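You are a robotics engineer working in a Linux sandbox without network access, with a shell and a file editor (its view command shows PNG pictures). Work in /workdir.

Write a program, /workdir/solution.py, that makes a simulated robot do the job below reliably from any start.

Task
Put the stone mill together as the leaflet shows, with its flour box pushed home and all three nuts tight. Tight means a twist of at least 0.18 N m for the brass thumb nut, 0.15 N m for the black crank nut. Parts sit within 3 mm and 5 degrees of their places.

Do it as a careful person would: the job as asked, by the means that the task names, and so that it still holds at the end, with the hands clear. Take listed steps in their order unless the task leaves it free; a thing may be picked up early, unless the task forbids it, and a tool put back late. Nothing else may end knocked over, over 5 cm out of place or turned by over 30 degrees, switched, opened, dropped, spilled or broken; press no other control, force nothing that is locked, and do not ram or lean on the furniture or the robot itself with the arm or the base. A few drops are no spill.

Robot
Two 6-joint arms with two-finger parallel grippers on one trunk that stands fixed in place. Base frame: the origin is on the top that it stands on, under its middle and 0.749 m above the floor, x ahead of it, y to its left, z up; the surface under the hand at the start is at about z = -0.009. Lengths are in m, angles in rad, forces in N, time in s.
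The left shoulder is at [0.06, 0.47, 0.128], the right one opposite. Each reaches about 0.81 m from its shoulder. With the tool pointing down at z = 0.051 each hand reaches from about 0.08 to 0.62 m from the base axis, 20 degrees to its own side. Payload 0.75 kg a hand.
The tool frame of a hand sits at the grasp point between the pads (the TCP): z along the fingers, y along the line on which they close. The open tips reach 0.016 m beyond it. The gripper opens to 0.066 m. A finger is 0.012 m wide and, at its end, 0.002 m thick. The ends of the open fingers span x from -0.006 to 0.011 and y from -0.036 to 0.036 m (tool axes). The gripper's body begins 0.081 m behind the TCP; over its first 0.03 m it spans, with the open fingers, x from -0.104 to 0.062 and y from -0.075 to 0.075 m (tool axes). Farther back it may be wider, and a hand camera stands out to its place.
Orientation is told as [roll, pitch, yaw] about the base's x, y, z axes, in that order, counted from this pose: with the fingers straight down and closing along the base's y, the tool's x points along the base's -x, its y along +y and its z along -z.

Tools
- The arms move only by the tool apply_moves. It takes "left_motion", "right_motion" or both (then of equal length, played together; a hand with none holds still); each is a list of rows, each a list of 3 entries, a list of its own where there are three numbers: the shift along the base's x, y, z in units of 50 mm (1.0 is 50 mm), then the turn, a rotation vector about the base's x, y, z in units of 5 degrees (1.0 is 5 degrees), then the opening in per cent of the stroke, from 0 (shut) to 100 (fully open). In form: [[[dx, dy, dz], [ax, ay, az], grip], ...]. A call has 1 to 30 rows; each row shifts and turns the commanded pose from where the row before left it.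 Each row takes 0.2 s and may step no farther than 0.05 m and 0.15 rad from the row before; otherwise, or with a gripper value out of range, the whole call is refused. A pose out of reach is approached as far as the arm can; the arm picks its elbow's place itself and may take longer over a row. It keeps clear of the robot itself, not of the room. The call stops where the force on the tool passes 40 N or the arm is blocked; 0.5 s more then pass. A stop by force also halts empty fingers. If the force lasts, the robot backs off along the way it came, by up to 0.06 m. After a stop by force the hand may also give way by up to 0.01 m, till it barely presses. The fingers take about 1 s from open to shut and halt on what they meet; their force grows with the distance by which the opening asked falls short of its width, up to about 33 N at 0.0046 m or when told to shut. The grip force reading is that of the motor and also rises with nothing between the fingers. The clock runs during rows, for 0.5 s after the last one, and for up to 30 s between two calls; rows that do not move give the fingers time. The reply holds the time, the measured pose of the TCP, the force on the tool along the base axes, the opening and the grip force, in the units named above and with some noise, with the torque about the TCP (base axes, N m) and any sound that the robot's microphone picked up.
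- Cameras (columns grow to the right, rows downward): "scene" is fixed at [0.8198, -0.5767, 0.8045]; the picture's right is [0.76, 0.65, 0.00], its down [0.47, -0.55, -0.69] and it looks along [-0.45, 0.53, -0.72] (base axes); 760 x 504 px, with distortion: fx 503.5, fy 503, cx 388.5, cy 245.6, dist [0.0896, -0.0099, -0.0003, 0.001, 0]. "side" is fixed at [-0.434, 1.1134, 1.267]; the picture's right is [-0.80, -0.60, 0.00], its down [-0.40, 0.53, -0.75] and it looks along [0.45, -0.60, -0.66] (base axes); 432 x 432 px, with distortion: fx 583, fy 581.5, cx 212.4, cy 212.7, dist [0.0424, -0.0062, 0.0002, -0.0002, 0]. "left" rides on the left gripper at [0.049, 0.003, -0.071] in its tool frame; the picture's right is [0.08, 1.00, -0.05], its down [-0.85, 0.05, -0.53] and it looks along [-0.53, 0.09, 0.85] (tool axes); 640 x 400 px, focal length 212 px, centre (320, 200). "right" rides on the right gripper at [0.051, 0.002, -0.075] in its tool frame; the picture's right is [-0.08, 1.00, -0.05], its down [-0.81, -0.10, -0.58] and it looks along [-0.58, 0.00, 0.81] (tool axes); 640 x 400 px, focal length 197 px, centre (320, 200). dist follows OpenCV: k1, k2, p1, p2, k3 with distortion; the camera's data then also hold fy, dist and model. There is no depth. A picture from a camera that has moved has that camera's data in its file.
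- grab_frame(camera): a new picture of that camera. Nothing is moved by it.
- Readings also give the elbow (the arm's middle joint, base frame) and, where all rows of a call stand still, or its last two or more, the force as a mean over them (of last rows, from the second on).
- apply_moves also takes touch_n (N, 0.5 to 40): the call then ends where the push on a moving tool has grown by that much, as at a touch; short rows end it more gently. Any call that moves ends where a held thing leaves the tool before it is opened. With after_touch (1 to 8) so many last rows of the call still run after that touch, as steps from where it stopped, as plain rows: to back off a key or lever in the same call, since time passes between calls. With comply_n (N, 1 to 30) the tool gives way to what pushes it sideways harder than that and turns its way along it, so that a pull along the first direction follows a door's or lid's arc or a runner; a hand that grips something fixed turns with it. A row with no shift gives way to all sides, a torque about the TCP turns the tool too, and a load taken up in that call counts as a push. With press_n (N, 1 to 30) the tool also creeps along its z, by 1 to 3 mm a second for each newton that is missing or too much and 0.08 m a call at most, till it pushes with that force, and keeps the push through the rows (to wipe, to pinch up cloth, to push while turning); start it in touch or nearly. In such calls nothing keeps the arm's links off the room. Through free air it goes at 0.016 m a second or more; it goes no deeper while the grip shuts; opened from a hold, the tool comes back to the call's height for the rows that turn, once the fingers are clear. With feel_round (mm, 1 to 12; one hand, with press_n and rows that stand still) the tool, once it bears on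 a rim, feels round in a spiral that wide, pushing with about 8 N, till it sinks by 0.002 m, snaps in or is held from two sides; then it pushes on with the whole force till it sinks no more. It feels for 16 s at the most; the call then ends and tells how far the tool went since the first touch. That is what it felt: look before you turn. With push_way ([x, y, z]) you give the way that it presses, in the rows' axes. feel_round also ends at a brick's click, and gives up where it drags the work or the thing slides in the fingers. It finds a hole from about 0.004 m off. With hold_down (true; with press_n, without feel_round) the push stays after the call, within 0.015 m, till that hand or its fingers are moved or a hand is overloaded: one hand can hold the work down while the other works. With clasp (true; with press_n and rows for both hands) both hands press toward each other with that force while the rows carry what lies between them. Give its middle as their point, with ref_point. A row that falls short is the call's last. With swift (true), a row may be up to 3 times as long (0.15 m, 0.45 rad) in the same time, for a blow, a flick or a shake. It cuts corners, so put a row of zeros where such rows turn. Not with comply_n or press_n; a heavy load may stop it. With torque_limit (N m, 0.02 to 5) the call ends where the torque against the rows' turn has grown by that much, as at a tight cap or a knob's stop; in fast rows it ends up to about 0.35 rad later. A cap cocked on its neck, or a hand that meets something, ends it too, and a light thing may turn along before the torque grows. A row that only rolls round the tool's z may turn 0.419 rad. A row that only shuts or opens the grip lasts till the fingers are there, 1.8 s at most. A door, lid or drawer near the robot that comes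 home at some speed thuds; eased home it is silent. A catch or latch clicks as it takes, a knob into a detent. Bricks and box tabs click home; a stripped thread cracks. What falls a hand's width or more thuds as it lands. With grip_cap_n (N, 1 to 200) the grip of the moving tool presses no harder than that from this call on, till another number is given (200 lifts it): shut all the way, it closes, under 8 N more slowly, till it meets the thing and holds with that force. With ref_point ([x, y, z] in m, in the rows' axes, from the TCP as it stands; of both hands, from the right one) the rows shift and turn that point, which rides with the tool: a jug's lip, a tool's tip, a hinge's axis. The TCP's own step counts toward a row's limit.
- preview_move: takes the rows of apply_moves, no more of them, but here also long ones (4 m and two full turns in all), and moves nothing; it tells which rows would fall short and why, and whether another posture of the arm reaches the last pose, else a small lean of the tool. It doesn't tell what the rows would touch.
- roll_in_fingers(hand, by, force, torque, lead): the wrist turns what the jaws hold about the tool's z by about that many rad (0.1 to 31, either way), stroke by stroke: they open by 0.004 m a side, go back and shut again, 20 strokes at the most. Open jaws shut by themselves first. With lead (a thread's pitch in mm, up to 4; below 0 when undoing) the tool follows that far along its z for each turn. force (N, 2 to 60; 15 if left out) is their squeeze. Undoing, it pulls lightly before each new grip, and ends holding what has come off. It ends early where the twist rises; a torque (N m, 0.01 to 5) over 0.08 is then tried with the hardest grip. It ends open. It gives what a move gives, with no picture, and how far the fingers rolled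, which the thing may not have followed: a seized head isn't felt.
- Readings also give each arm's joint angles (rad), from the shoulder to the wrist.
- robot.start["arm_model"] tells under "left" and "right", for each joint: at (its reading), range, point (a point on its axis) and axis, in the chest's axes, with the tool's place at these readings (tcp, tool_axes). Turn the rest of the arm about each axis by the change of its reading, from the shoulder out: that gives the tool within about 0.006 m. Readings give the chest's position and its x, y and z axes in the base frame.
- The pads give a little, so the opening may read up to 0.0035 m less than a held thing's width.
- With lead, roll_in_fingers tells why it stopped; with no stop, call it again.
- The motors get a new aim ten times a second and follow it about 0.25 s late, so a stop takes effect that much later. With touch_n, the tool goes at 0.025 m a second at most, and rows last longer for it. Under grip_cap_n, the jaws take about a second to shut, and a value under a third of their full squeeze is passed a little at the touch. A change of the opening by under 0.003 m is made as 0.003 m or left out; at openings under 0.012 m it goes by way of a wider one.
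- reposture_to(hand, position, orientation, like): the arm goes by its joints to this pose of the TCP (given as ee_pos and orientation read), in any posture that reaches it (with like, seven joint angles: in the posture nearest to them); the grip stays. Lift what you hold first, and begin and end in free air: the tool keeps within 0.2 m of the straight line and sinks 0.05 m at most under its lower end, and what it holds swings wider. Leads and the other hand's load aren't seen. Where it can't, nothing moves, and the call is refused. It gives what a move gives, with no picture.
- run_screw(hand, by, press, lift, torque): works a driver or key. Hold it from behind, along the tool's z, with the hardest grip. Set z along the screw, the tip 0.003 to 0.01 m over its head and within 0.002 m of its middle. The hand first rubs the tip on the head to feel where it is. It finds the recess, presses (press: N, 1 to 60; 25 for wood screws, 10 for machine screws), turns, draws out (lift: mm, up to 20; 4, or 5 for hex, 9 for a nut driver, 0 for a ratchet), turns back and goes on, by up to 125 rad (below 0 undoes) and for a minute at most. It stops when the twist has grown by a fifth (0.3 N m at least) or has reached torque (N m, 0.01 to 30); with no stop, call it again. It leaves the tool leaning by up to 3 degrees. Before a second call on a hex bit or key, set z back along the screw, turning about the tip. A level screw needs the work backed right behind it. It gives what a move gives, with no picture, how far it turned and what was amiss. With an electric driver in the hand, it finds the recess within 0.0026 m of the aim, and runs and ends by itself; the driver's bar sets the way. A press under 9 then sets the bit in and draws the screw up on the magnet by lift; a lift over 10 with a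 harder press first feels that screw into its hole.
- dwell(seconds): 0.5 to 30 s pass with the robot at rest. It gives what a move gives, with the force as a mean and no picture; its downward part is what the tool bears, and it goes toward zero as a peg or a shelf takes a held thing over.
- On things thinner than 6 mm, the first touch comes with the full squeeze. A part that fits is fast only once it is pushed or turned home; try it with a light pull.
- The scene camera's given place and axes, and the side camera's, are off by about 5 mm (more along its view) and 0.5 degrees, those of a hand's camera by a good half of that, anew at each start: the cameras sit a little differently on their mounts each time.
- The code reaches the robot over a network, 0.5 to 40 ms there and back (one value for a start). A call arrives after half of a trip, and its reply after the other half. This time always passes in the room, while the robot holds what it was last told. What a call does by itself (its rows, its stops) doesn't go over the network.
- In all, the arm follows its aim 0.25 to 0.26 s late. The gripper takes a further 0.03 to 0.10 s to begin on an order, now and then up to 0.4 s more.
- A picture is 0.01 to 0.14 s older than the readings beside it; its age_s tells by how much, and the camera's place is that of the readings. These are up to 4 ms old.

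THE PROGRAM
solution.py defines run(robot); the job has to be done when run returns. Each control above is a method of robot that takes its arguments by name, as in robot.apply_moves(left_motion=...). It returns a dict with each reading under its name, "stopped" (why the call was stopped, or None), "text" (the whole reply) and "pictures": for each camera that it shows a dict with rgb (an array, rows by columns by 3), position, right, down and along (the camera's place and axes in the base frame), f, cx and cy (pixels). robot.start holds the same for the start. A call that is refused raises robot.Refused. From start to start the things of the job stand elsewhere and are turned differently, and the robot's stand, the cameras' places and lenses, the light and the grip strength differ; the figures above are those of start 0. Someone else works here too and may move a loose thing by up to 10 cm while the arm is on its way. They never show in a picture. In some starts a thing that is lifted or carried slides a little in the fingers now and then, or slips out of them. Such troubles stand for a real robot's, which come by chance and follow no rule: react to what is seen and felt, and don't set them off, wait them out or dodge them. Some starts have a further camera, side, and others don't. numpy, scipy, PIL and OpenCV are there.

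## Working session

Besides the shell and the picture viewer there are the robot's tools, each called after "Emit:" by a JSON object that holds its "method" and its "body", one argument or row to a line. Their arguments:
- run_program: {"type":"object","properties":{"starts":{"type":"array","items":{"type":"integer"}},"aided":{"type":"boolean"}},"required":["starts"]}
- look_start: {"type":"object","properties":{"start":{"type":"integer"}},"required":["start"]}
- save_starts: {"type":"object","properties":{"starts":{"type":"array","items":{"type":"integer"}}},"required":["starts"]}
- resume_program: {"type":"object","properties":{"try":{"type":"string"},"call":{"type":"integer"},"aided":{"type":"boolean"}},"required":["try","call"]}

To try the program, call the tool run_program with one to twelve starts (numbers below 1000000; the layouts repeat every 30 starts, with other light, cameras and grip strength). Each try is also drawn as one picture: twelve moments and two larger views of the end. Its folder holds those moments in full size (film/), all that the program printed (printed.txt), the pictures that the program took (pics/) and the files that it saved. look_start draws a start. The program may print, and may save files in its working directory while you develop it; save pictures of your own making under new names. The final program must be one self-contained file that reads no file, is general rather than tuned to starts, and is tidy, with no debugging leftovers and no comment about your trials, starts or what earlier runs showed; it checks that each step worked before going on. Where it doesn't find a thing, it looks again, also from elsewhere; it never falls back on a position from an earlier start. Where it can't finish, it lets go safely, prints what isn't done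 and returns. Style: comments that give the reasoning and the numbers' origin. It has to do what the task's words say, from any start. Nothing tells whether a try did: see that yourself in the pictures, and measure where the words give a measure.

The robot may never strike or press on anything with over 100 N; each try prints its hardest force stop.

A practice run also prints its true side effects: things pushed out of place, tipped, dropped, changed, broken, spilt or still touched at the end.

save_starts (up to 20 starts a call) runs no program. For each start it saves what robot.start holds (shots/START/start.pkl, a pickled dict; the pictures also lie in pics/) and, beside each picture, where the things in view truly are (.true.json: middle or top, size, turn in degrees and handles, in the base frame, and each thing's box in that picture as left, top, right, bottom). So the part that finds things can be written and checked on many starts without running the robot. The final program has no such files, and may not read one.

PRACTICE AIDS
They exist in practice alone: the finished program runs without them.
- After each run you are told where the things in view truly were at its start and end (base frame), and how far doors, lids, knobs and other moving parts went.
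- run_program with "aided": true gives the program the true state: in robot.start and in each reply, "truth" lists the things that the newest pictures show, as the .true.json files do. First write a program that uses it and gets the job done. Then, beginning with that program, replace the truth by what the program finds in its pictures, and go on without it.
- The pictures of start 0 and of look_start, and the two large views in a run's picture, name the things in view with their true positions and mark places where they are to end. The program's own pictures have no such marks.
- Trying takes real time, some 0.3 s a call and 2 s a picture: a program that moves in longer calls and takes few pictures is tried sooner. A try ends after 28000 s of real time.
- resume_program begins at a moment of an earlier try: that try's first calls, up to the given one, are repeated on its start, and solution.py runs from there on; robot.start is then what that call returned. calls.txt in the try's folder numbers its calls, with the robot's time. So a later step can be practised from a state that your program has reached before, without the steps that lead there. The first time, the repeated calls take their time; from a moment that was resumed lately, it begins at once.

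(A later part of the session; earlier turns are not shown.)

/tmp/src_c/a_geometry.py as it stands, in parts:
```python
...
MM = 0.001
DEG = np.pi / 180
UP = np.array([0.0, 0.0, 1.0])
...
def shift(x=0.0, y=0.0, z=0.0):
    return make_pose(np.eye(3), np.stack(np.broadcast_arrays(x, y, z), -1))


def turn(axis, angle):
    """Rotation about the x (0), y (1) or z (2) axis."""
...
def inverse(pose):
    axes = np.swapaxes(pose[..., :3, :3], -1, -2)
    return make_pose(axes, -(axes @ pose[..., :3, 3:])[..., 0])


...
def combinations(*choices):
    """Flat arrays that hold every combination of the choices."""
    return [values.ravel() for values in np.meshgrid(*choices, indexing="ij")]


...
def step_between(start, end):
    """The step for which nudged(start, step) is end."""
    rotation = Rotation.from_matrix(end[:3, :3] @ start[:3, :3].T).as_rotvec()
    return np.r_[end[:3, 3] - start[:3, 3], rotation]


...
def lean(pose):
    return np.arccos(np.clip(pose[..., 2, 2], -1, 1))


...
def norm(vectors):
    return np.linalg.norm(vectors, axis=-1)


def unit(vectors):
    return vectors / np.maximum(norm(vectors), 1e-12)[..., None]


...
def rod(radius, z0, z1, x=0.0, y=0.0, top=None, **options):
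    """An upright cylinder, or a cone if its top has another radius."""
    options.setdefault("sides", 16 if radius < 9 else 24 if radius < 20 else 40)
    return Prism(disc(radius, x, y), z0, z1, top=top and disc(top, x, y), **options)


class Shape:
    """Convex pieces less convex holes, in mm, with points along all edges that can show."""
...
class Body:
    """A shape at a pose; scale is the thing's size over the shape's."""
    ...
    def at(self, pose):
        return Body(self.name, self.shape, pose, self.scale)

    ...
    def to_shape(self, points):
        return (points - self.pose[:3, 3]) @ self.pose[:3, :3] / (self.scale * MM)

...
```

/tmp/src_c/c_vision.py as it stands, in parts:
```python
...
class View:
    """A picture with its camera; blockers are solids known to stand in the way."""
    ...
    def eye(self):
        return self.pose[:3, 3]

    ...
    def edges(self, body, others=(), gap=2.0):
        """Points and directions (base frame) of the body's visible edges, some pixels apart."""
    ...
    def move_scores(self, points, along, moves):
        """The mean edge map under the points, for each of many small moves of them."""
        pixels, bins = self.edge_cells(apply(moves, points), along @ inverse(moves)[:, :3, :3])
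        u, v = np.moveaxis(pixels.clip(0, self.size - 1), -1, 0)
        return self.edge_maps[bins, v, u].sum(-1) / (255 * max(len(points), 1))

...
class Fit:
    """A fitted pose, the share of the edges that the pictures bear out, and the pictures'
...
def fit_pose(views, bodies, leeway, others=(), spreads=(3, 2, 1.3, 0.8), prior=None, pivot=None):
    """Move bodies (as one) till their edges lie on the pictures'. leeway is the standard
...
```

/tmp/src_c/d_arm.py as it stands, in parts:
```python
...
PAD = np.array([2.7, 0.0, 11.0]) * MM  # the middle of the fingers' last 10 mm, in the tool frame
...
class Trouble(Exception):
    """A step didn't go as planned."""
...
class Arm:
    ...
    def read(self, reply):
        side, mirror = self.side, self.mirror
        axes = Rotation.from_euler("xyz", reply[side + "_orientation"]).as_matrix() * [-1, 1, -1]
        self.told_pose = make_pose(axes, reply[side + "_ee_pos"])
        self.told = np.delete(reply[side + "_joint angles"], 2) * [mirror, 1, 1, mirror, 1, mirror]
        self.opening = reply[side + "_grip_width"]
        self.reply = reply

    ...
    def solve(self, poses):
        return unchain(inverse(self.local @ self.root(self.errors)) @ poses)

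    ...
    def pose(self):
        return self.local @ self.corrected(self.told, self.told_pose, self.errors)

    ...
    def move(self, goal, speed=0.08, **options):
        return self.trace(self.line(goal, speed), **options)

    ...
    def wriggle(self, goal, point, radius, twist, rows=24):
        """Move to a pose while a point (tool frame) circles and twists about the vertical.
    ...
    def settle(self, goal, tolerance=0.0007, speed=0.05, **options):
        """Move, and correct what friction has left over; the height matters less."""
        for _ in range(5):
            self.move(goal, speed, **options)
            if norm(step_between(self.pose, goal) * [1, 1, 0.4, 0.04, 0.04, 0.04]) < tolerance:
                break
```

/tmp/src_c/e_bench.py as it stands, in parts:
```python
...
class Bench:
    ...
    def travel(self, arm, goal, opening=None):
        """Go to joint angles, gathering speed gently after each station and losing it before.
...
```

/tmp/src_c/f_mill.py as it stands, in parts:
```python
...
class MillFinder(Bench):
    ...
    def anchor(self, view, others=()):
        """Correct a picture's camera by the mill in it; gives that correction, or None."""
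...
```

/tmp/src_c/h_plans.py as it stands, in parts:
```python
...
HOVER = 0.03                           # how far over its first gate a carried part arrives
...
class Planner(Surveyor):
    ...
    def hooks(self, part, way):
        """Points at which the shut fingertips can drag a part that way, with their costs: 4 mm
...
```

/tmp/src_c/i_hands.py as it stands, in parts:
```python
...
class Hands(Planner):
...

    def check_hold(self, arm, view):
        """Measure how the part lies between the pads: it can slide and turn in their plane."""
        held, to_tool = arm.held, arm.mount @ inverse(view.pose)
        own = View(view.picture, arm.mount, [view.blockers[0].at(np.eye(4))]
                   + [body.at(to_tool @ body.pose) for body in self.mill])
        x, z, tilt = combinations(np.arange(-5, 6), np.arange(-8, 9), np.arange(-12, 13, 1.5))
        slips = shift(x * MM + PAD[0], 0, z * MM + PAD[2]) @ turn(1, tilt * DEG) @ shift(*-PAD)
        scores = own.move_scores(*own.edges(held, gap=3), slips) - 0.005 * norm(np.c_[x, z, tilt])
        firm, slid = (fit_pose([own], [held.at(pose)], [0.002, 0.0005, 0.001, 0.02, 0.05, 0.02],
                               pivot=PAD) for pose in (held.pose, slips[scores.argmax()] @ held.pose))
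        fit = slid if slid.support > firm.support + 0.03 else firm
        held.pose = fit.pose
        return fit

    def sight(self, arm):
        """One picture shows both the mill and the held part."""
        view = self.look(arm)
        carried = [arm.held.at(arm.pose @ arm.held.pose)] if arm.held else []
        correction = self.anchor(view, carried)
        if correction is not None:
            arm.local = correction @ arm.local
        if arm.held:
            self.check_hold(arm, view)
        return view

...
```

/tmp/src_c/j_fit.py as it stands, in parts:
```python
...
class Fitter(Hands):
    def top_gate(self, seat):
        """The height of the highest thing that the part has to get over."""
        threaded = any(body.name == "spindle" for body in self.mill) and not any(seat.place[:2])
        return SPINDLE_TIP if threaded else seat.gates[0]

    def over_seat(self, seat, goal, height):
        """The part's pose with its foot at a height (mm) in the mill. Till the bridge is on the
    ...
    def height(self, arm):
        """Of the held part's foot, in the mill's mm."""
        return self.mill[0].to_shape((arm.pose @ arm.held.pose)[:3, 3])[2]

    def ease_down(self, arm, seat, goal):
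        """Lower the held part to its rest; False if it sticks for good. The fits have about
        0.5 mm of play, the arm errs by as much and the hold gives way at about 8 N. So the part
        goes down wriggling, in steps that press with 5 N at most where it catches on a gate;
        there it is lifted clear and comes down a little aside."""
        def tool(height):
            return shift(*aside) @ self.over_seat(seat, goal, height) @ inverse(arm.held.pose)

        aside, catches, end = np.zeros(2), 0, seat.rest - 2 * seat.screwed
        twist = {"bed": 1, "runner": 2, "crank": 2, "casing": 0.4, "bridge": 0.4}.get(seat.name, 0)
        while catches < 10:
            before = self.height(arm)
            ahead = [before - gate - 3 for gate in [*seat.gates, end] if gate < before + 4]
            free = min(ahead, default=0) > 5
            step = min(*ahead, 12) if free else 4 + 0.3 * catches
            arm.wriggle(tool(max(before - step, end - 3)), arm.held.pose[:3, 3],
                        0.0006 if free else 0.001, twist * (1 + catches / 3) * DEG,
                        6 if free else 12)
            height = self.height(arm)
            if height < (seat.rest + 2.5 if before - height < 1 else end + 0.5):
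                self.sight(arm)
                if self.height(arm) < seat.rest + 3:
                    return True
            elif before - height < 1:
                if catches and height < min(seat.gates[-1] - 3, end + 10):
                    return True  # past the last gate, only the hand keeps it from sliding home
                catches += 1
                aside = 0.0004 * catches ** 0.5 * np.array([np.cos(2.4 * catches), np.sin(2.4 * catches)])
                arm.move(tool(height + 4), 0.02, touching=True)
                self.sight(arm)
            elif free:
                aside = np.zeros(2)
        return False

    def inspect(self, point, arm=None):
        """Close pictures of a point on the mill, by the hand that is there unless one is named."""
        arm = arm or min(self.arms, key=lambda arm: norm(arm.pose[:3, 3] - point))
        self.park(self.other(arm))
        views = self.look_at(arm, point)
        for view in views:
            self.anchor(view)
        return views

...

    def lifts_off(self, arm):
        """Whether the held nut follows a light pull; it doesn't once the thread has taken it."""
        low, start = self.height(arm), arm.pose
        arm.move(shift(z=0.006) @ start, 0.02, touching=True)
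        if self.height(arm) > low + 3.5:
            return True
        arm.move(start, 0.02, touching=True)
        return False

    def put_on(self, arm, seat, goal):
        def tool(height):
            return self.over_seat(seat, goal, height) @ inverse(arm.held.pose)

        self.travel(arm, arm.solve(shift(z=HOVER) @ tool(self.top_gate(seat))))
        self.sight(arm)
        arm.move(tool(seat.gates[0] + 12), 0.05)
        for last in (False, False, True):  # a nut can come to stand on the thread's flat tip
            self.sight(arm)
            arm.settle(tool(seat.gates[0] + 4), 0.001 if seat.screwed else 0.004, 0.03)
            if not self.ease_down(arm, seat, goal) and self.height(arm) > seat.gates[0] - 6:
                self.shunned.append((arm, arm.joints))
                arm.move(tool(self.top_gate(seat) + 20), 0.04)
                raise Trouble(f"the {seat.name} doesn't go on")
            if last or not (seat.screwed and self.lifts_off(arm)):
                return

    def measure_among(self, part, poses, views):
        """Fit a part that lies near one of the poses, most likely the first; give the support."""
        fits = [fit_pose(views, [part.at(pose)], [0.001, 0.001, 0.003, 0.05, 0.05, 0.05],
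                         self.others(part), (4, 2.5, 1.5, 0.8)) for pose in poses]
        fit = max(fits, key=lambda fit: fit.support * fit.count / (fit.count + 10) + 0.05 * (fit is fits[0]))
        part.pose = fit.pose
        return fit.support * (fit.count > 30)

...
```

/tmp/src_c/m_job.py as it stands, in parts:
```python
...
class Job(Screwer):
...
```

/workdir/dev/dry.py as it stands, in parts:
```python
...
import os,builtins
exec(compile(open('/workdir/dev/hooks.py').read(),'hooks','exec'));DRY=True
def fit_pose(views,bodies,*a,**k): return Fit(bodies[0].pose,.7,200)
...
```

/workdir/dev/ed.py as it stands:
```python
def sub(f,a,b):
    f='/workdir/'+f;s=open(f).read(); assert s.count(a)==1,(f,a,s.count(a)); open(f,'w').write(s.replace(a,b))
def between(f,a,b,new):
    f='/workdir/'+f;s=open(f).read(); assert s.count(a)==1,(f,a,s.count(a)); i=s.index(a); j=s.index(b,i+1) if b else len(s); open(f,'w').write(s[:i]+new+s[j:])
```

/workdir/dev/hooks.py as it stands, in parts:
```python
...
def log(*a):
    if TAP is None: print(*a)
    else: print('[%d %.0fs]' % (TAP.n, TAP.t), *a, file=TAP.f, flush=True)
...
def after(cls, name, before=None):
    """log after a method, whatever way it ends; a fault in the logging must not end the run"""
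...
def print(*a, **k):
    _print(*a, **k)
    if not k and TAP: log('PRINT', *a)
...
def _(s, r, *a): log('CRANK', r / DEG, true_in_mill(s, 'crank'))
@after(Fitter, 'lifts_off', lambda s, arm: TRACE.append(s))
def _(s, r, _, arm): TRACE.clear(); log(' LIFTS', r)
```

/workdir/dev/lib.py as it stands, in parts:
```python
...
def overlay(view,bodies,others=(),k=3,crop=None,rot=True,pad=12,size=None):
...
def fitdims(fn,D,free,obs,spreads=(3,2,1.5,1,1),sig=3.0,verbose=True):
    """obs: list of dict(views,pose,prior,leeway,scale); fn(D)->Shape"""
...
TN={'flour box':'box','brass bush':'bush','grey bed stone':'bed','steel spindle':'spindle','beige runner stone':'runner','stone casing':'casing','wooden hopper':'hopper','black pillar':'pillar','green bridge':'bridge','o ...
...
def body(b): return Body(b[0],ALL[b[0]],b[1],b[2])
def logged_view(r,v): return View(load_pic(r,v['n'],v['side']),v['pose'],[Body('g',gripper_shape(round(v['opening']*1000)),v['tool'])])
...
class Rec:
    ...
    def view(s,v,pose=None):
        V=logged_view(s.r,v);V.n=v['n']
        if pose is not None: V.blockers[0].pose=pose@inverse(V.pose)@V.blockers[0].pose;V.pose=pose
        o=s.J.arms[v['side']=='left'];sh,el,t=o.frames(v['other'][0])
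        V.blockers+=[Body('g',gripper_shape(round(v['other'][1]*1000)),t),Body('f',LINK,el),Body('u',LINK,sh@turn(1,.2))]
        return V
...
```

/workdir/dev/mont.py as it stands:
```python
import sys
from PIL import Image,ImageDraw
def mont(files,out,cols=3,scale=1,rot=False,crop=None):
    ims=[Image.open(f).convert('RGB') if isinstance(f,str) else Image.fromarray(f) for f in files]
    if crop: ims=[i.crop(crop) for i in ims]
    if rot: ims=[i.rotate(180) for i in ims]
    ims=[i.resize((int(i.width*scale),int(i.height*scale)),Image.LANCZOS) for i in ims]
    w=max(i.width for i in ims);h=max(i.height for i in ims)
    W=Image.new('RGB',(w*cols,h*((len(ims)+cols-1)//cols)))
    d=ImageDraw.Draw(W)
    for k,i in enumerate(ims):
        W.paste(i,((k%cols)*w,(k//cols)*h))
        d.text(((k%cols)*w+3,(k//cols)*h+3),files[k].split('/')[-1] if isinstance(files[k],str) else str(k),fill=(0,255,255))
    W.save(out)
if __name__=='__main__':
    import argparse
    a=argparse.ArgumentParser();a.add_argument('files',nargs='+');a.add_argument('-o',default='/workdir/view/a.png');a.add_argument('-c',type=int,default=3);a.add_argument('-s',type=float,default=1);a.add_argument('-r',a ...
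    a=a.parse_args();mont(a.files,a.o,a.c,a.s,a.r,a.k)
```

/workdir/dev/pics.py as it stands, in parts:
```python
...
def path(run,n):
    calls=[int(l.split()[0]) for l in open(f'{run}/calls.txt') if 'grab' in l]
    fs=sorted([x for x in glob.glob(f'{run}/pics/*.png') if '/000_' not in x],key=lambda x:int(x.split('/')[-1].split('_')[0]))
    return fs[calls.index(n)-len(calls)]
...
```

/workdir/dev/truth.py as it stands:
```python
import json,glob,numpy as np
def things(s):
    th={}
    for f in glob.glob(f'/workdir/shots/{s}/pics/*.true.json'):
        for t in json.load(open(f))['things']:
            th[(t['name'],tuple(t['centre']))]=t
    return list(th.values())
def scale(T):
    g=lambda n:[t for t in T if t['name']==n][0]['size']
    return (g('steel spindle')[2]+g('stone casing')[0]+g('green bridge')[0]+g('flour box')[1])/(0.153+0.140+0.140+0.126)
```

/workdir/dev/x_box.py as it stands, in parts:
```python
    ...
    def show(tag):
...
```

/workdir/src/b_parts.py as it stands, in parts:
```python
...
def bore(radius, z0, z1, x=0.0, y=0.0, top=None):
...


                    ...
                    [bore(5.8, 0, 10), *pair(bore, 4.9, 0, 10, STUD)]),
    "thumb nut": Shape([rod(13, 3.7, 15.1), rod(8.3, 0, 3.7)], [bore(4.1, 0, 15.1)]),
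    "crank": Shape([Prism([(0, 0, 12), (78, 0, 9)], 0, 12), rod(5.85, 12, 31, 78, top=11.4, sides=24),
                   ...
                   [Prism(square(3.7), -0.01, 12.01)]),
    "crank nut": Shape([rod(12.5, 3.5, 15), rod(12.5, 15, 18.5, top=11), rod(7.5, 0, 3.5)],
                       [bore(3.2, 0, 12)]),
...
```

```bash
cd /workdir && cat > dev/nutdims2.py <<'E'
from lib import *
import re
name=sys.argv[1];obs=[];ims=[]
for r in sorted(glob.glob('runs/029_*')+glob.glob('runs/03*')):
    V,_=pickle.load(open(r+'/log.pkl','rb'));J=Job.__new__(Job);J.loose=[];J.fixtures=[]
    ease=[int(m) for m in re.findall(r'\[(\d+) .*EASE '+name,open(r+'/out.log').read())]
    for v in V:
        if v['n'] not in ease: continue
        h=body(v['held'][v['side']]);J.mill=[body(b) for b in v['mill']];W=logged_view(r,v);J.anchor(W,[h.at(v['tool']@h.pose)])
        P=W.pose@inverse(v['mount'])@h.pose;B=J.mill[0]
        t=min([t for t in v['truth'] if TN.get(t['name'])==name],key=lambda t:norm(t['centre']-P[:3,3]))
        if t['tilt']>(name!='thumb nut') or (r[-3:],v['n'])==('226',860): continue
        P=B.pose@shift(*np.array([0,56*np.sign(B.to_shape(P[:3,3])[1]),170.2] if name=='thumb nut' else [0,0,203.5])*B.scale*MM)
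        obs.append(dict(views=[W],pose=P,prior=P,leeway=[.0007,.0007,.0007,.003,.003,0],scale=B.scale,others=J.mill))
print(len(obs))
if name=='thumb nut':
    fn=lambda D:Shape([rod(D['R'],D['a'],D['b'],top=D['t']),rod(D['r'],0,D['a'])],[bore(D['h'],0,D['b'])]);D=dict(R=13,t=13,a=3.7,b=15.1,r=8.3,h=4.1)
    sets=[['R','t','a','h','r']]
else:
    fn=lambda D:Shape([rod(D['R'],D['a'],D['b']),rod(D['R'],D['b'],D['c'],top=D['t']),rod(D['r'],0,D['a'])],[bore(3.2,0,12)]);D=dict(R=12.5,a=3.5,b=15,c=18.5,t=11,r=7.5);sets=[['R','a','b','t','r']]
def bias(S):
    E=[]
    for o in obs:
        P=o['prior']
        for k in range(3): P=fit_pose(o['views'],[Body('x',S,P,o['scale'])],[.002]*3+[.05,.05,0],o['others']).pose
        s=unit(o['views'][0].eye-P[:3,3]);h=unit(s*[1,1,0]);E.append([P[:3,2]@h/DEG,P[:3,2]@np.cross(UP,h)/DEG,(P-o['prior'])[:3,3]@s*1000,np.degrees(np.arcsin(s[2]))])
    E=np.array(E);print(E[np.argsort(E[:,3])].T.round(1),np.median(E,0),E.std(0))
bias(fn(D))
for f in sets: D2=fitdims(fn,D,f,obs,spreads=(2,1.5,1,.8));bias(fn(D2))
mont([overlay(o['views'][0],[Body('x',fn(D2),o['pose'],o['scale'])],o['others'],crop='auto',size=360,pad=6) for o in obs[::2][:12]],'view/a.png',4)
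E
python dev/nutdims2.py "crank nut"; python dev/nutdims2.py "thumb nut"; sed -n '/^\[713 /,/^\[860 /p' runs/029_start190/out.log | grep -v "settle\|anchor" | cut -c1-160 | head -20
```

```text
10
[[ 0.4 -0.6 -0.1 -0.9 -0.4 -0.3 -1.4  0.3  1.3  0.8]
 [-0.5 -0.7  0.5 -0.5 -0.3 -0.8  0.   0.   0.4 -1.3]
 [ 0.5 -0.9  0.8 -0.8 -1.4 -0.5 -0.1 -1.1 -1.3  1.8]
 [14.8 15.6 20.2 40.6 41.4 41.7 43.4 54.7 73.9 79.5]] [-0.23 -0.37 -0.63 41.53] [ 0.75  0.53  0.99 21.21]
support 0.63 0.529
R=12.41(0.08), a=3.54(0.13), b=15.40(0.14), t=10.92(0.06), r=7.78(0.32)
[[ 0.4 -0.4  0.2 -0.6 -0.4  0.1 -1.3  0.5  0.6  0.7]
 [ 0.2 -0.9  0.3 -0.5 -0.3 -0.9 -0.2  0.2 -2.  -1.3]
 [ 0.6 -1.1  0.5 -0.4 -0.8 -0.2  0.6 -0.6  0.1  2.2]
 [14.8 15.6 20.1 40.6 41.4 41.7 43.5 54.7 74.  79.5]] [ 0.16 -0.39 -0.02 41.55] [ 0.61  0.7   0.88 21.23]
26
[[-0.4  1.3 -1.  -2.3 -1.8 -1.1 -1.4 -1.8 -3.4 -2.1 -2.3 -2.6 -2.1 -2.1 -2.7 -2.4 -1.6 -2.2 -0.5  0.6  1.1  0.4  0.3  1.4 -0.6 -1.6]
 [-0.3  1.6 -0.   0.2 -0.5 -0.1 -0.2 -0.   0.2 -0.   0.2  0.8 -0.1 -0.4  0.5  0.8 -0.6 -2.2  1.1  1.3 -1.8  1.4  1.8  1.7 -2.   2.5]
 [-1.7 -2.   1.5  2.2  2.1 -0.9  0.8  0.3  1.4 -0.3  0.6  0.2  0.7 -0.5  0.3  0.9  3.2  0.9 -1.3 -2.4 -1.  -2.4 -2.2 -3.  -1.5 -0.3]
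 [13.  21.7 25.7 32.5 33.8 40.1 40.2 43.  49.  49.3 50.7 51.5 52.7 53.4 54.4 60.7 65.6 68.3 70.1 81.5 81.6 81.7 81.8 82.  83.2 84. ]] [-1.57  0.11 -0.03 53.07] [ 1.31  1.13  1.57 20.67]
support 0.782 0.535
R=12.97(0.07), t=12.72(0.03), a=3.57(0.12), h=4.20(0.04), r=9.13(0.15)
[[-0.2  1.2 -0.  -0.9 -0.6  0.  -0.6 -0.8 -2.2 -0.8 -1.  -1.1 -0.7 -0.8 -1.3 -1.  -0.7 -0.4 -1.1  3.1  3.2  3.1  3.1  2.3  1.2  1.4]
 [ 0.1  0.5  0.5 -0.1 -0.5 -0.1 -0.1 -0.2  0.2 -0.2  0.4  0.5  0.1 -0.5  0.7  0.5 -0.6 -1.2 -1.1  2.8  2.8  3.1  3.3  1.2 -3.1 -3.4]
 [-3.3 -2.9 -0.6 -0.1  0.9 -1.3  1.   0.2  1.3 -0.4  0.5  0.2  0.7 -0.2  0.3  1.1  4.4  1.5 -0.6 -0.7  0.7 -0.6 -0.6 -1.2  0.   1.3]
 [12.9 21.7 25.5 32.3 33.6 40.  40.2 42.9 48.9 49.2 50.6 51.3 52.6 53.3 54.2 60.6 65.5 68.1 70.1 81.2 81.3 81.4 81.5 81.9 83.1 83.7]] [-0.63  0.11  0.1  52.95] [ 1.56  1.56  1.45 20.63]
[713 1284s]   hold sup 0.83 n 103 [ 1.1 -0.  -0.1  0.1 -3.9 -0.1] w 23.2
[713 1284s]  EASE thumb nut True 2 [ -0.3 -54.7 171.9  -0.3  -3.8 -75.3] [([-0.6, -58.3, 169.2], -29, 7)]
[716 1286s]  SEEN thumb nut 1 0.81 [ -0.3 -55.  170.5   0.7   1.9 -75. ] [([0.4, -59.4, 170.3], -29, 0)]
[719 1293s] SCREW thumb nut right arc 105.0 tilt 40 [ -0.  -56.  170.5   0.    0.    0. ]
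[864 1567s]    STOP apply_moves stopped in row 6 (right hand): the torque grew by the amount asked; the commanded pose is now the measured one
[895 1591s]  PULL [ 0.11  0.04  0.12  0.12  0.19  0.22  0.19  0.12  0.08  0.02 -0.04  0.04  0.12  0.15  0.13  0.23  0.16  0.18  0.13 -0.04 -0.03  0.01 -0.07  0.
[902 1599s]  PULL [0.31] [([0.4, -59.4, 163.8], -61, 0)] []
[904 1601s]  SCREWED True
[913 1612s]  SEEN thumb nut 2 0.73 [ -0.6 -56.2 163.9   0.1   0.1   0.4] [([0.4, -59.4, 163.8], -61, 0)]
[913 1612s] STATE before thumb nut cpu 205 ['497324']
[913 1612s] ===== thumb nut
[913 1612s] REACH thumb nut left cost 2.6 tilt -10 w 24 [155.   135.    -7.74] -> [399.54 113.5  143.73]
[919 1628s]   spot thumb nut sup 0.64 n 103 [-0.3  0.1  1.3 -0.   0.   2.8] z 1.3 
[921 1629s]   spot thumb nut sup 0.63 n 111 [-0.1 -0.5 -0.6  0.  -0.  -1.7] z 0.7 
[928 1636s]   hold sup 0.93 n 103 [ 0.5  0.1 -0.4  0.2  1.7 -0. ] w 23.6
[931 1640s]   hold sup 0.78 n 101 [ 0.5  0.  -0.5  0.1  0.9  0. ] w 23.6
[933 1641s]   hold sup 0.84 n 101 [ 0.2 -0.  -0.5  0.1 -0.2 -0.1] w 23.6
[935 1644s]    STOP apply_moves stopped in row 3 (left hand): the force on the tool passed its limit at 40 N (the readings are from after the stop); the command
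[936 1645s]     to [ -0.  168.7] err [-0.7 -0.4  3.2 -0.1  0.5  0.4] F [ 2. -1.  3.] 
[937 1645s]   hold sup 0.90 n 101 [ 1.9  0.  -0.1 -0.3  2.5  0. ] w 23.2
```

View /workdir/view/a.png

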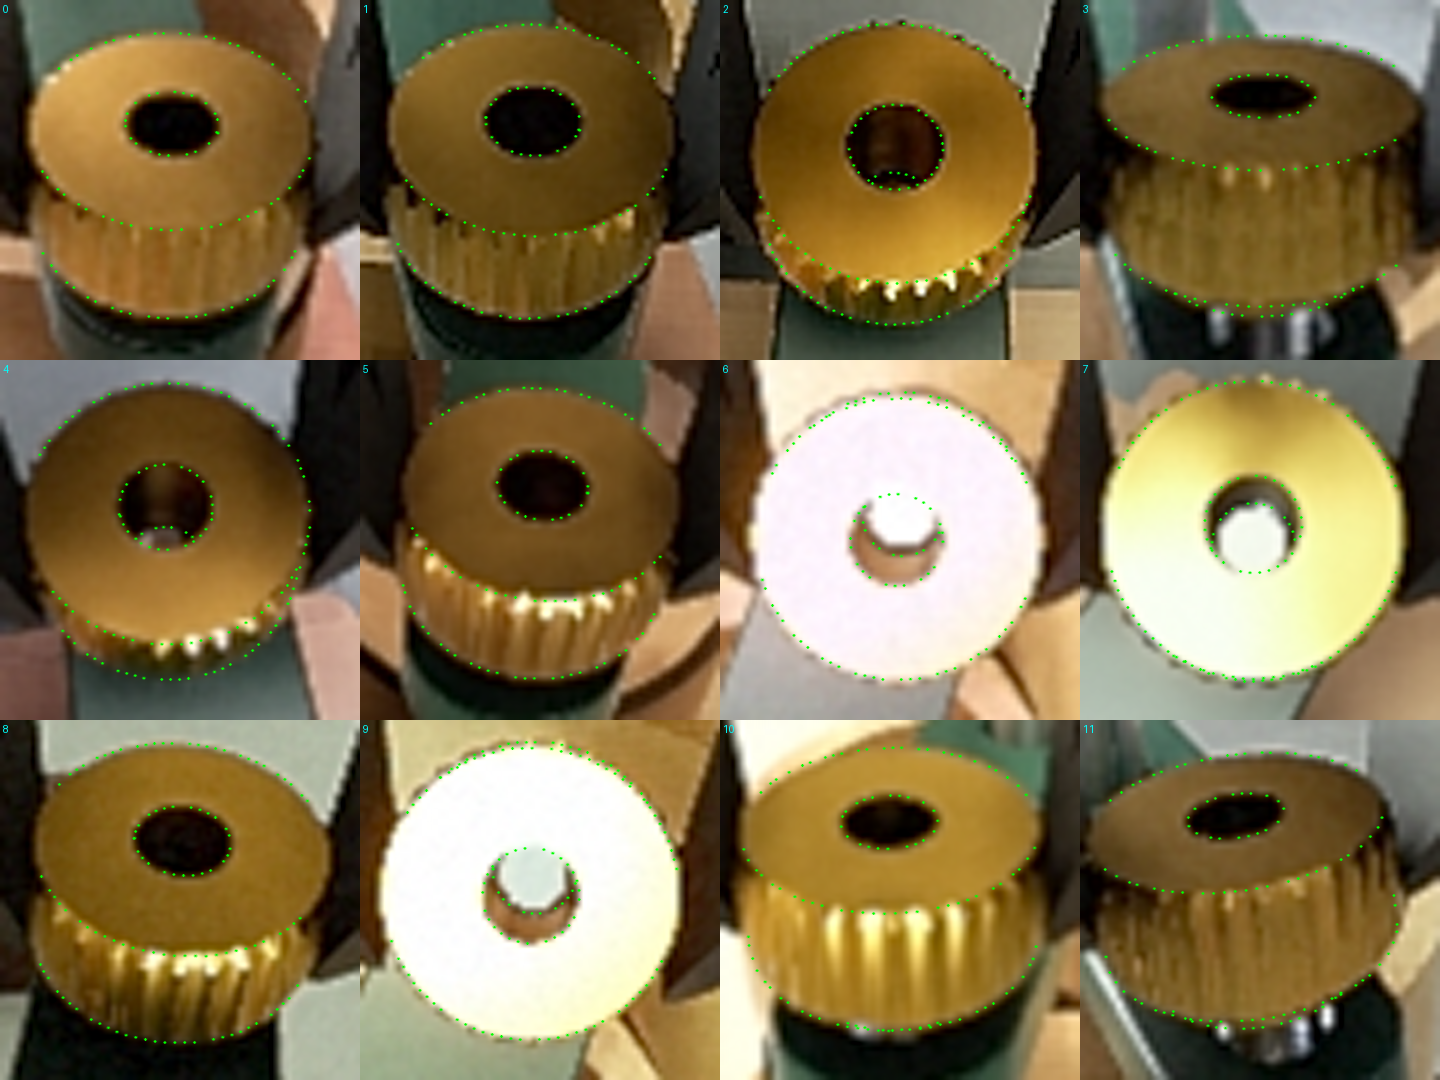

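```bash
cd /workdir && python - <<'E'
import sys;sys.path.insert(0,'dev')
from ed import *
sub('src/b_parts.py','Shape([rod(13, 3.7, 15.1), rod(8.3, 0, 3.7)], [bore(4.1, 0, 15.1)])','Shape([rod(13, 3.5, 15.1, top=12.8), rod(8.7, 0, 3.5)], [bore(4.15, 0, 15.1)])')
sub('src/b_parts.py','rod(12.5, 3.5, 15), rod(12.5, 15, 18.5, top=11), rod(7.5, 0, 3.5)','rod(12.45, 3.5, 15.3), rod(12.45, 15.3, 18.5, top=10.9), rod(7.6, 0, 3.5)')
between('src/i_hands.py','    def check_hold','    def sight','''    def check_hold(self, arm, view):
        """Measure how the part lies between the pads: it can slide and turn in their plane. The
        greater a slip and the fewer the edges in sight, the more clearly it has to show."""
        held, to_tool = arm.held, arm.mount @ inverse(view.pose)
        own = View(view.picture, arm.mount, [view.blockers[0].at(np.eye(4))]
                   + [body.at(to_tool @ body.pose) for body in self.mill])
        points, along = own.edges(held, gap=3)
        if len(points) < 22:
            return Fit(held.pose)
        x, z, tilt = combinations(np.arange(-5, 6), np.arange(-8, 9), np.arange(-45, 46, 1.5))
        slips = shift(x * MM + PAD[0], 0, z * MM + PAD[2]) @ turn(1, tilt * DEG) @ shift(*-PAD)
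        scores, size = own.move_scores(points, along, slips), norm(np.c_[x, z, tilt])
        fits = [fit_pose([own], [held.at(slips[np.argmax(scores - doubt * size)] @ held.pose)],
                         [0.002, 0.0005, 0.001, 0.02, 0.025, 0.02], pivot=PAD)
                for doubt in (1, 0.005, 0.001)]
        fit = max(fits, key=lambda fit: fit.support - fits.index(fit) * (0.02 + 1 / len(points)))
        held.pose = fit.pose
        return fit

''')
between('src/j_fit.py','    def ease_down','    def inspect','''    def ease_down(self, arm, seat, goal):
        """Lower the held part to its rest; False if it sticks for good. The fits have about
        0.5 mm of play, the arm errs by as much and the hold gives way at about 8 N. So the part
        goes down wriggling, in steps that press with 5 N at most where it catches on a gate;
        there it is lifted clear and comes down a little aside. A nut feels round twice as wide,
        since it sinks by only 1.5 mm where it finds the thread and falls off where it doesn't."""
        def tool(height):
            return shift(*aside) @ self.over_seat(seat, goal, height) @ inverse(arm.held.pose)

        aside, catches, end, wide = np.zeros(2), 0, seat.rest - 2 * seat.screwed, 1 + seat.screwed
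        twist = {"bed": 1, "runner": 2, "crank": 2, "casing": 0.4, "bridge": 0.4}.get(seat.name, 0)
        while catches < 10:
            before = self.height(arm)
            ahead = [before - gate - 3 for gate in [*seat.gates, end] if gate < before + 4]
            free = min(ahead, default=0) > 5
            step = min(*ahead, 12) if free else 4 + 0.3 * catches
            arm.wriggle(tool(max(before - step, end - 3 / wide)), arm.held.pose[:3, 3],
                        0.0006 if free else 0.001 * wide, twist * (1 + catches / 3) * DEG,
                        6 if free else 12 * wide)
            caught = before - self.height(arm) < 1
            if self.height(arm) < (seat.rest + 2.5 if caught else end + 0.5):
                self.sight(arm)
                if self.height(arm) < seat.rest + (0.6 * catches - 0.3 if seat.screwed else 3):
                    return True
            if caught:
                if catches and self.height(arm) < min(seat.gates[-1] - 3, end + 10):
                    return True  # past the last gate, only the hand keeps it from sliding home
                catches += 1
                aside = 0.0004 * wide * catches ** 0.5 * turn(2, 2.4 * catches)[:2, 0]  # a spiral
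                arm.move(tool(self.height(arm) + 4), 0.02, touching=True)
                self.sight(arm)
            elif free:
                aside = np.zeros(2)
        return False

''')
between('src/j_fit.py','    def lifts_off','    def measure_among','''    def put_on(self, arm, seat, goal):
        def tool(height):
            return self.over_seat(seat, goal, height) @ inverse(arm.held.pose)

        self.travel(arm, arm.solve(shift(z=HOVER) @ tool(self.top_gate(seat))))
        self.sight(arm)
        arm.move(tool(seat.gates[0] + 12), 0.05)
        self.sight(arm)
        arm.settle(tool(seat.gates[0] + 4), 0.001 if seat.screwed else 0.004, 0.03)
        if not self.ease_down(arm, seat, goal) and self.height(arm) > seat.gates[0] - 6:
            self.shunned.append((arm, arm.joints))
            arm.move(tool(self.top_gate(seat) + 20), 0.04)
            raise Trouble(f"the {seat.name} doesn't go on")

''')
between('dev/hooks.py',"@after(Fitter, 'lifts_off'",None,'')
E
cat > dev/holdreplay.py <<'E'
from lib import *
class A: pass
ims=[]
for spec in sys.argv[1:]:
    r,ns=spec.split(':');r='runs/'+r;V,_=pickle.load(open(r+'/log.pkl','rb'));J=Job.__new__(Job);a=A();a.held=None
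    for v in V:
        if str(v['n']) not in ns.split(','): continue
        a.held=a.held or body(v['held'][v['side']]);a.mount=v['mount'];J.mill=[body(b) for b in v['mill']];W=logged_view(r,v);P0=a.held.pose
        t=time.time();f=J.check_hold(a,W);P=v['tool']@a.held.pose
        print(v['n'],'%.2f %d'%(f.support,f.count),(step_between(P0,a.held.pose)*([1000]*3+[1/DEG]*3)).round(1),'lean %.0f'%(lean(P)/DEG),[t['tilt'] for t in v['truth'] if TN.get(t['name'])==a.held.name],'%.1fs'%(time.time()-t))
        ims.append(overlay(W,[a.held.at(P)],crop='auto',size=400,pad=25))
mont(ims,'view/a.png',4)
E
python dev/holdreplay.py 030_start221:492,497,499,504 030_start221:467,471 030_start224:1039,1047; python dev/nutreplay.py "thumb nut" | cut -c1-110
```

```text
492 0.52 180 [64.8 -0.6 15.9  0.3 33.1  0.3] lean 57 [61] 0.5s
497 0.65 180 [-5.3  0.6  7.2 -0.4 -2.1 -0.2] lean 19 [19] 0.6s
499 0.66 179 [-2.8 -0.   0.1  0.  -1.3  0. ] lean 22 [22] 0.5s
504 0.64 179 [-0.8  0.4  0.1 -0.1 -0.4 -0.2] lean 21 [21] 0.4s
467 0.62 163 [-1.5  1.1 -1.8 -0.3 -0.7 -0.3] lean 92 [90] 0.4s
471 0.53 159 [-0.3 -2.7 -0.7  0.6 -0.4  1.2] lean 88 [86] 0.4s
1039 0.81 126 [-0.3  0.   0.5  0.   0.  -0. ] lean 0 [90, 0] 0.4s
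1047 0.79 138 [ -1.2  -0.   -2.    0.  -17.1   0. ] lean 16 [90, 19] 0.4s
181 639 [-0.5  0.1 -1.  -1.1] 0.83 1/0 | 0.78 0/1 | 0.78 1/2 | 0.85 0/0
181 730 [ 0.2 -1.1 -1.  -0.1] 0.53 0/1 | 0.73 1/1 | 0.67 0/1 | 0.00 0/0
182 716 [-0.6  0.4  0.4 -0.1] 0.91 1/0 | 0.87 1/2 | 0.82 1/2 | 0.83 0/0
182 826 [-0.7 -0.4 -0.5 -0.8] 0.85 0/0 | 0.87 1/1 | 0.89 1/2 | 0.87 1/0
183 712 [ 0.7 -0.7  0.9  1.1] 0.78 1/0 | 0.70 1/1 | 0.76 1/1 | 0.72 1/0
183 833 [-1.  -0.3  0.6 -0.4] 0.91 0/0 | 0.87 2/3 | 0.91 1/2 | 0.89 0/0
185 650 [ 0.6 -0.8  1.1  1. ] 0.84 1/1 | 0.77 1/0 | 0.76 0/1 | 0.79 1/0
185 834 [-5.7  0.1 -1.4 -5.9] 0.68 0/0 | 0.73 6/1 | 0.72 5/0 | 0.74 6/0
188 666 [-0.2 -0.9 -0.5 -0.6] 0.85 0/0 | 0.72 1/1 | 0.69 1/2 | 0.65 1/0
188 779 [-0.6  0.4 -0.6 -0.9] 0.78 1/0 | 0.74 1/2 | 0.70 1/3 | 0.74 0/0
190 713 [-1.  -0.1  0.4 -0.6] 0.86 1/0 | 0.87 0/2 | 0.90 0/2 | 0.83 4/7
190 937 [-0.4  1.  -0.1 -0.3] 0.93 0/0 | 0.80 1/2 | 0.86 1/3 | 0.90 0/0
193 647 [-0.8  0.5  1.3  1.2] 0.83 1/0 | 0.85 1/2 | 0.82 1/4 | 0.81 1/0
193 767 [-0.6 -0.1  0.7  0.6] 0.88 1/0 | 0.78 0/1 | 0.81 1/2 | 0.80 2/0
197 630 [ 0.1 -0.4  0.5  0.5] 0.81 1/0 | 0.67 1/3 | 0.75 1/3 | 0.75 0/0
197 730 [-0.1  0.2 -0.2 -0.2] 0.90 1/0 | 0.79 0/1 | 0.80 1/1 | 0.84 1/0
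199 724 [-1.3 -0.3 -1.5 -1.9] 0.91 1/0 | 0.87 0/1 | 0.88 1/2 | 0.81 1/0
199 879 [-2.2 -1.9  1.8 -0.6] 0.88 1/0 | 0.82 1/2 | 0.84 1/2 | 0.84 2/3
219 727 [ 0.3  0.7 -0.8 -0.4] 0.90 1/1 | 0.88 2/2 | 0.87 2/2 | 0.91 1/0
219 733 [0.2 0.9 0.2 0.3] 0.93 1/0 | 0.85 5/7
219 738 [-1.9 -0.9  1.6  0. ] 0.90 5/7 | 0.90 1/3
219 808 [-0.2 -0.5 -0.4 -0.3] 0.71 0/0 | 0.72 2/1 | 0.65 1/1 | 0.69 0/0
219 995 [ 0.2  0.  -1.6 -1.6] 0.74 91/90 | 0.90 3/2 | 0.84 1/2 | 0.86 1/0
222 955 [ 0.8 -0.1 -0.4  0.2] 0.88 0/0 | 0.83 1/1 | 0.79 1/1 | 0.82 0/0
222 1060 [ 0.3  0.3 -0.8 -0.2] 0.86 1/0 | 0.88 1/1 | 0.87 1/2 | 0.85 0/0
222 1067 [-3.4 -1.3  1.5 -2. ] 0.88 0/0 | 0.87 1/2
222 1074 [-4.7 -0.4  0.9 -3.5] 0.88 1/1 | 0.84 0/1
224 964 [-2.5  0.2  2.4 -0.6] 0.87 0/0 | 0.79 1/1 | 0.82 1/2 | 0.79 4/6
224 1066 [ 1.  -0.7  3.8  3.8] 0.89 1/1 | 0.80 1/1 | 0.81 1/0 | 0.77 16/19 | 0.75 20/22 | 0.88 22/22 | 0.87 22
226 860 [-2.2  1.8  1.6 -1.1] 0.85 1/0 | 0.86 1/2 | 0.86 0/1 | 0.80 0/0
226 870 [ 0.2 -1.3  0.4  0.3] 0.79 1/0 | 0.83 0/0
226 1062 [-0.2  0.6 -0.8 -0.8] 0.75 90/90 | 0.85 2/1 | 0.81 1/2 | 0.81 0/0
226 1073 [-0.3  0.5 -0.7 -0.7] 0.80 1/0 | 0.81 1/0
226 1081 [-0.5  0.5 -0.7 -0.8] 0.81 1/0 | 0.81 1/0
[-0.42 -0.05  0.08 -0.4 ] [1.48 0.75 1.18 1.5 ]
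```

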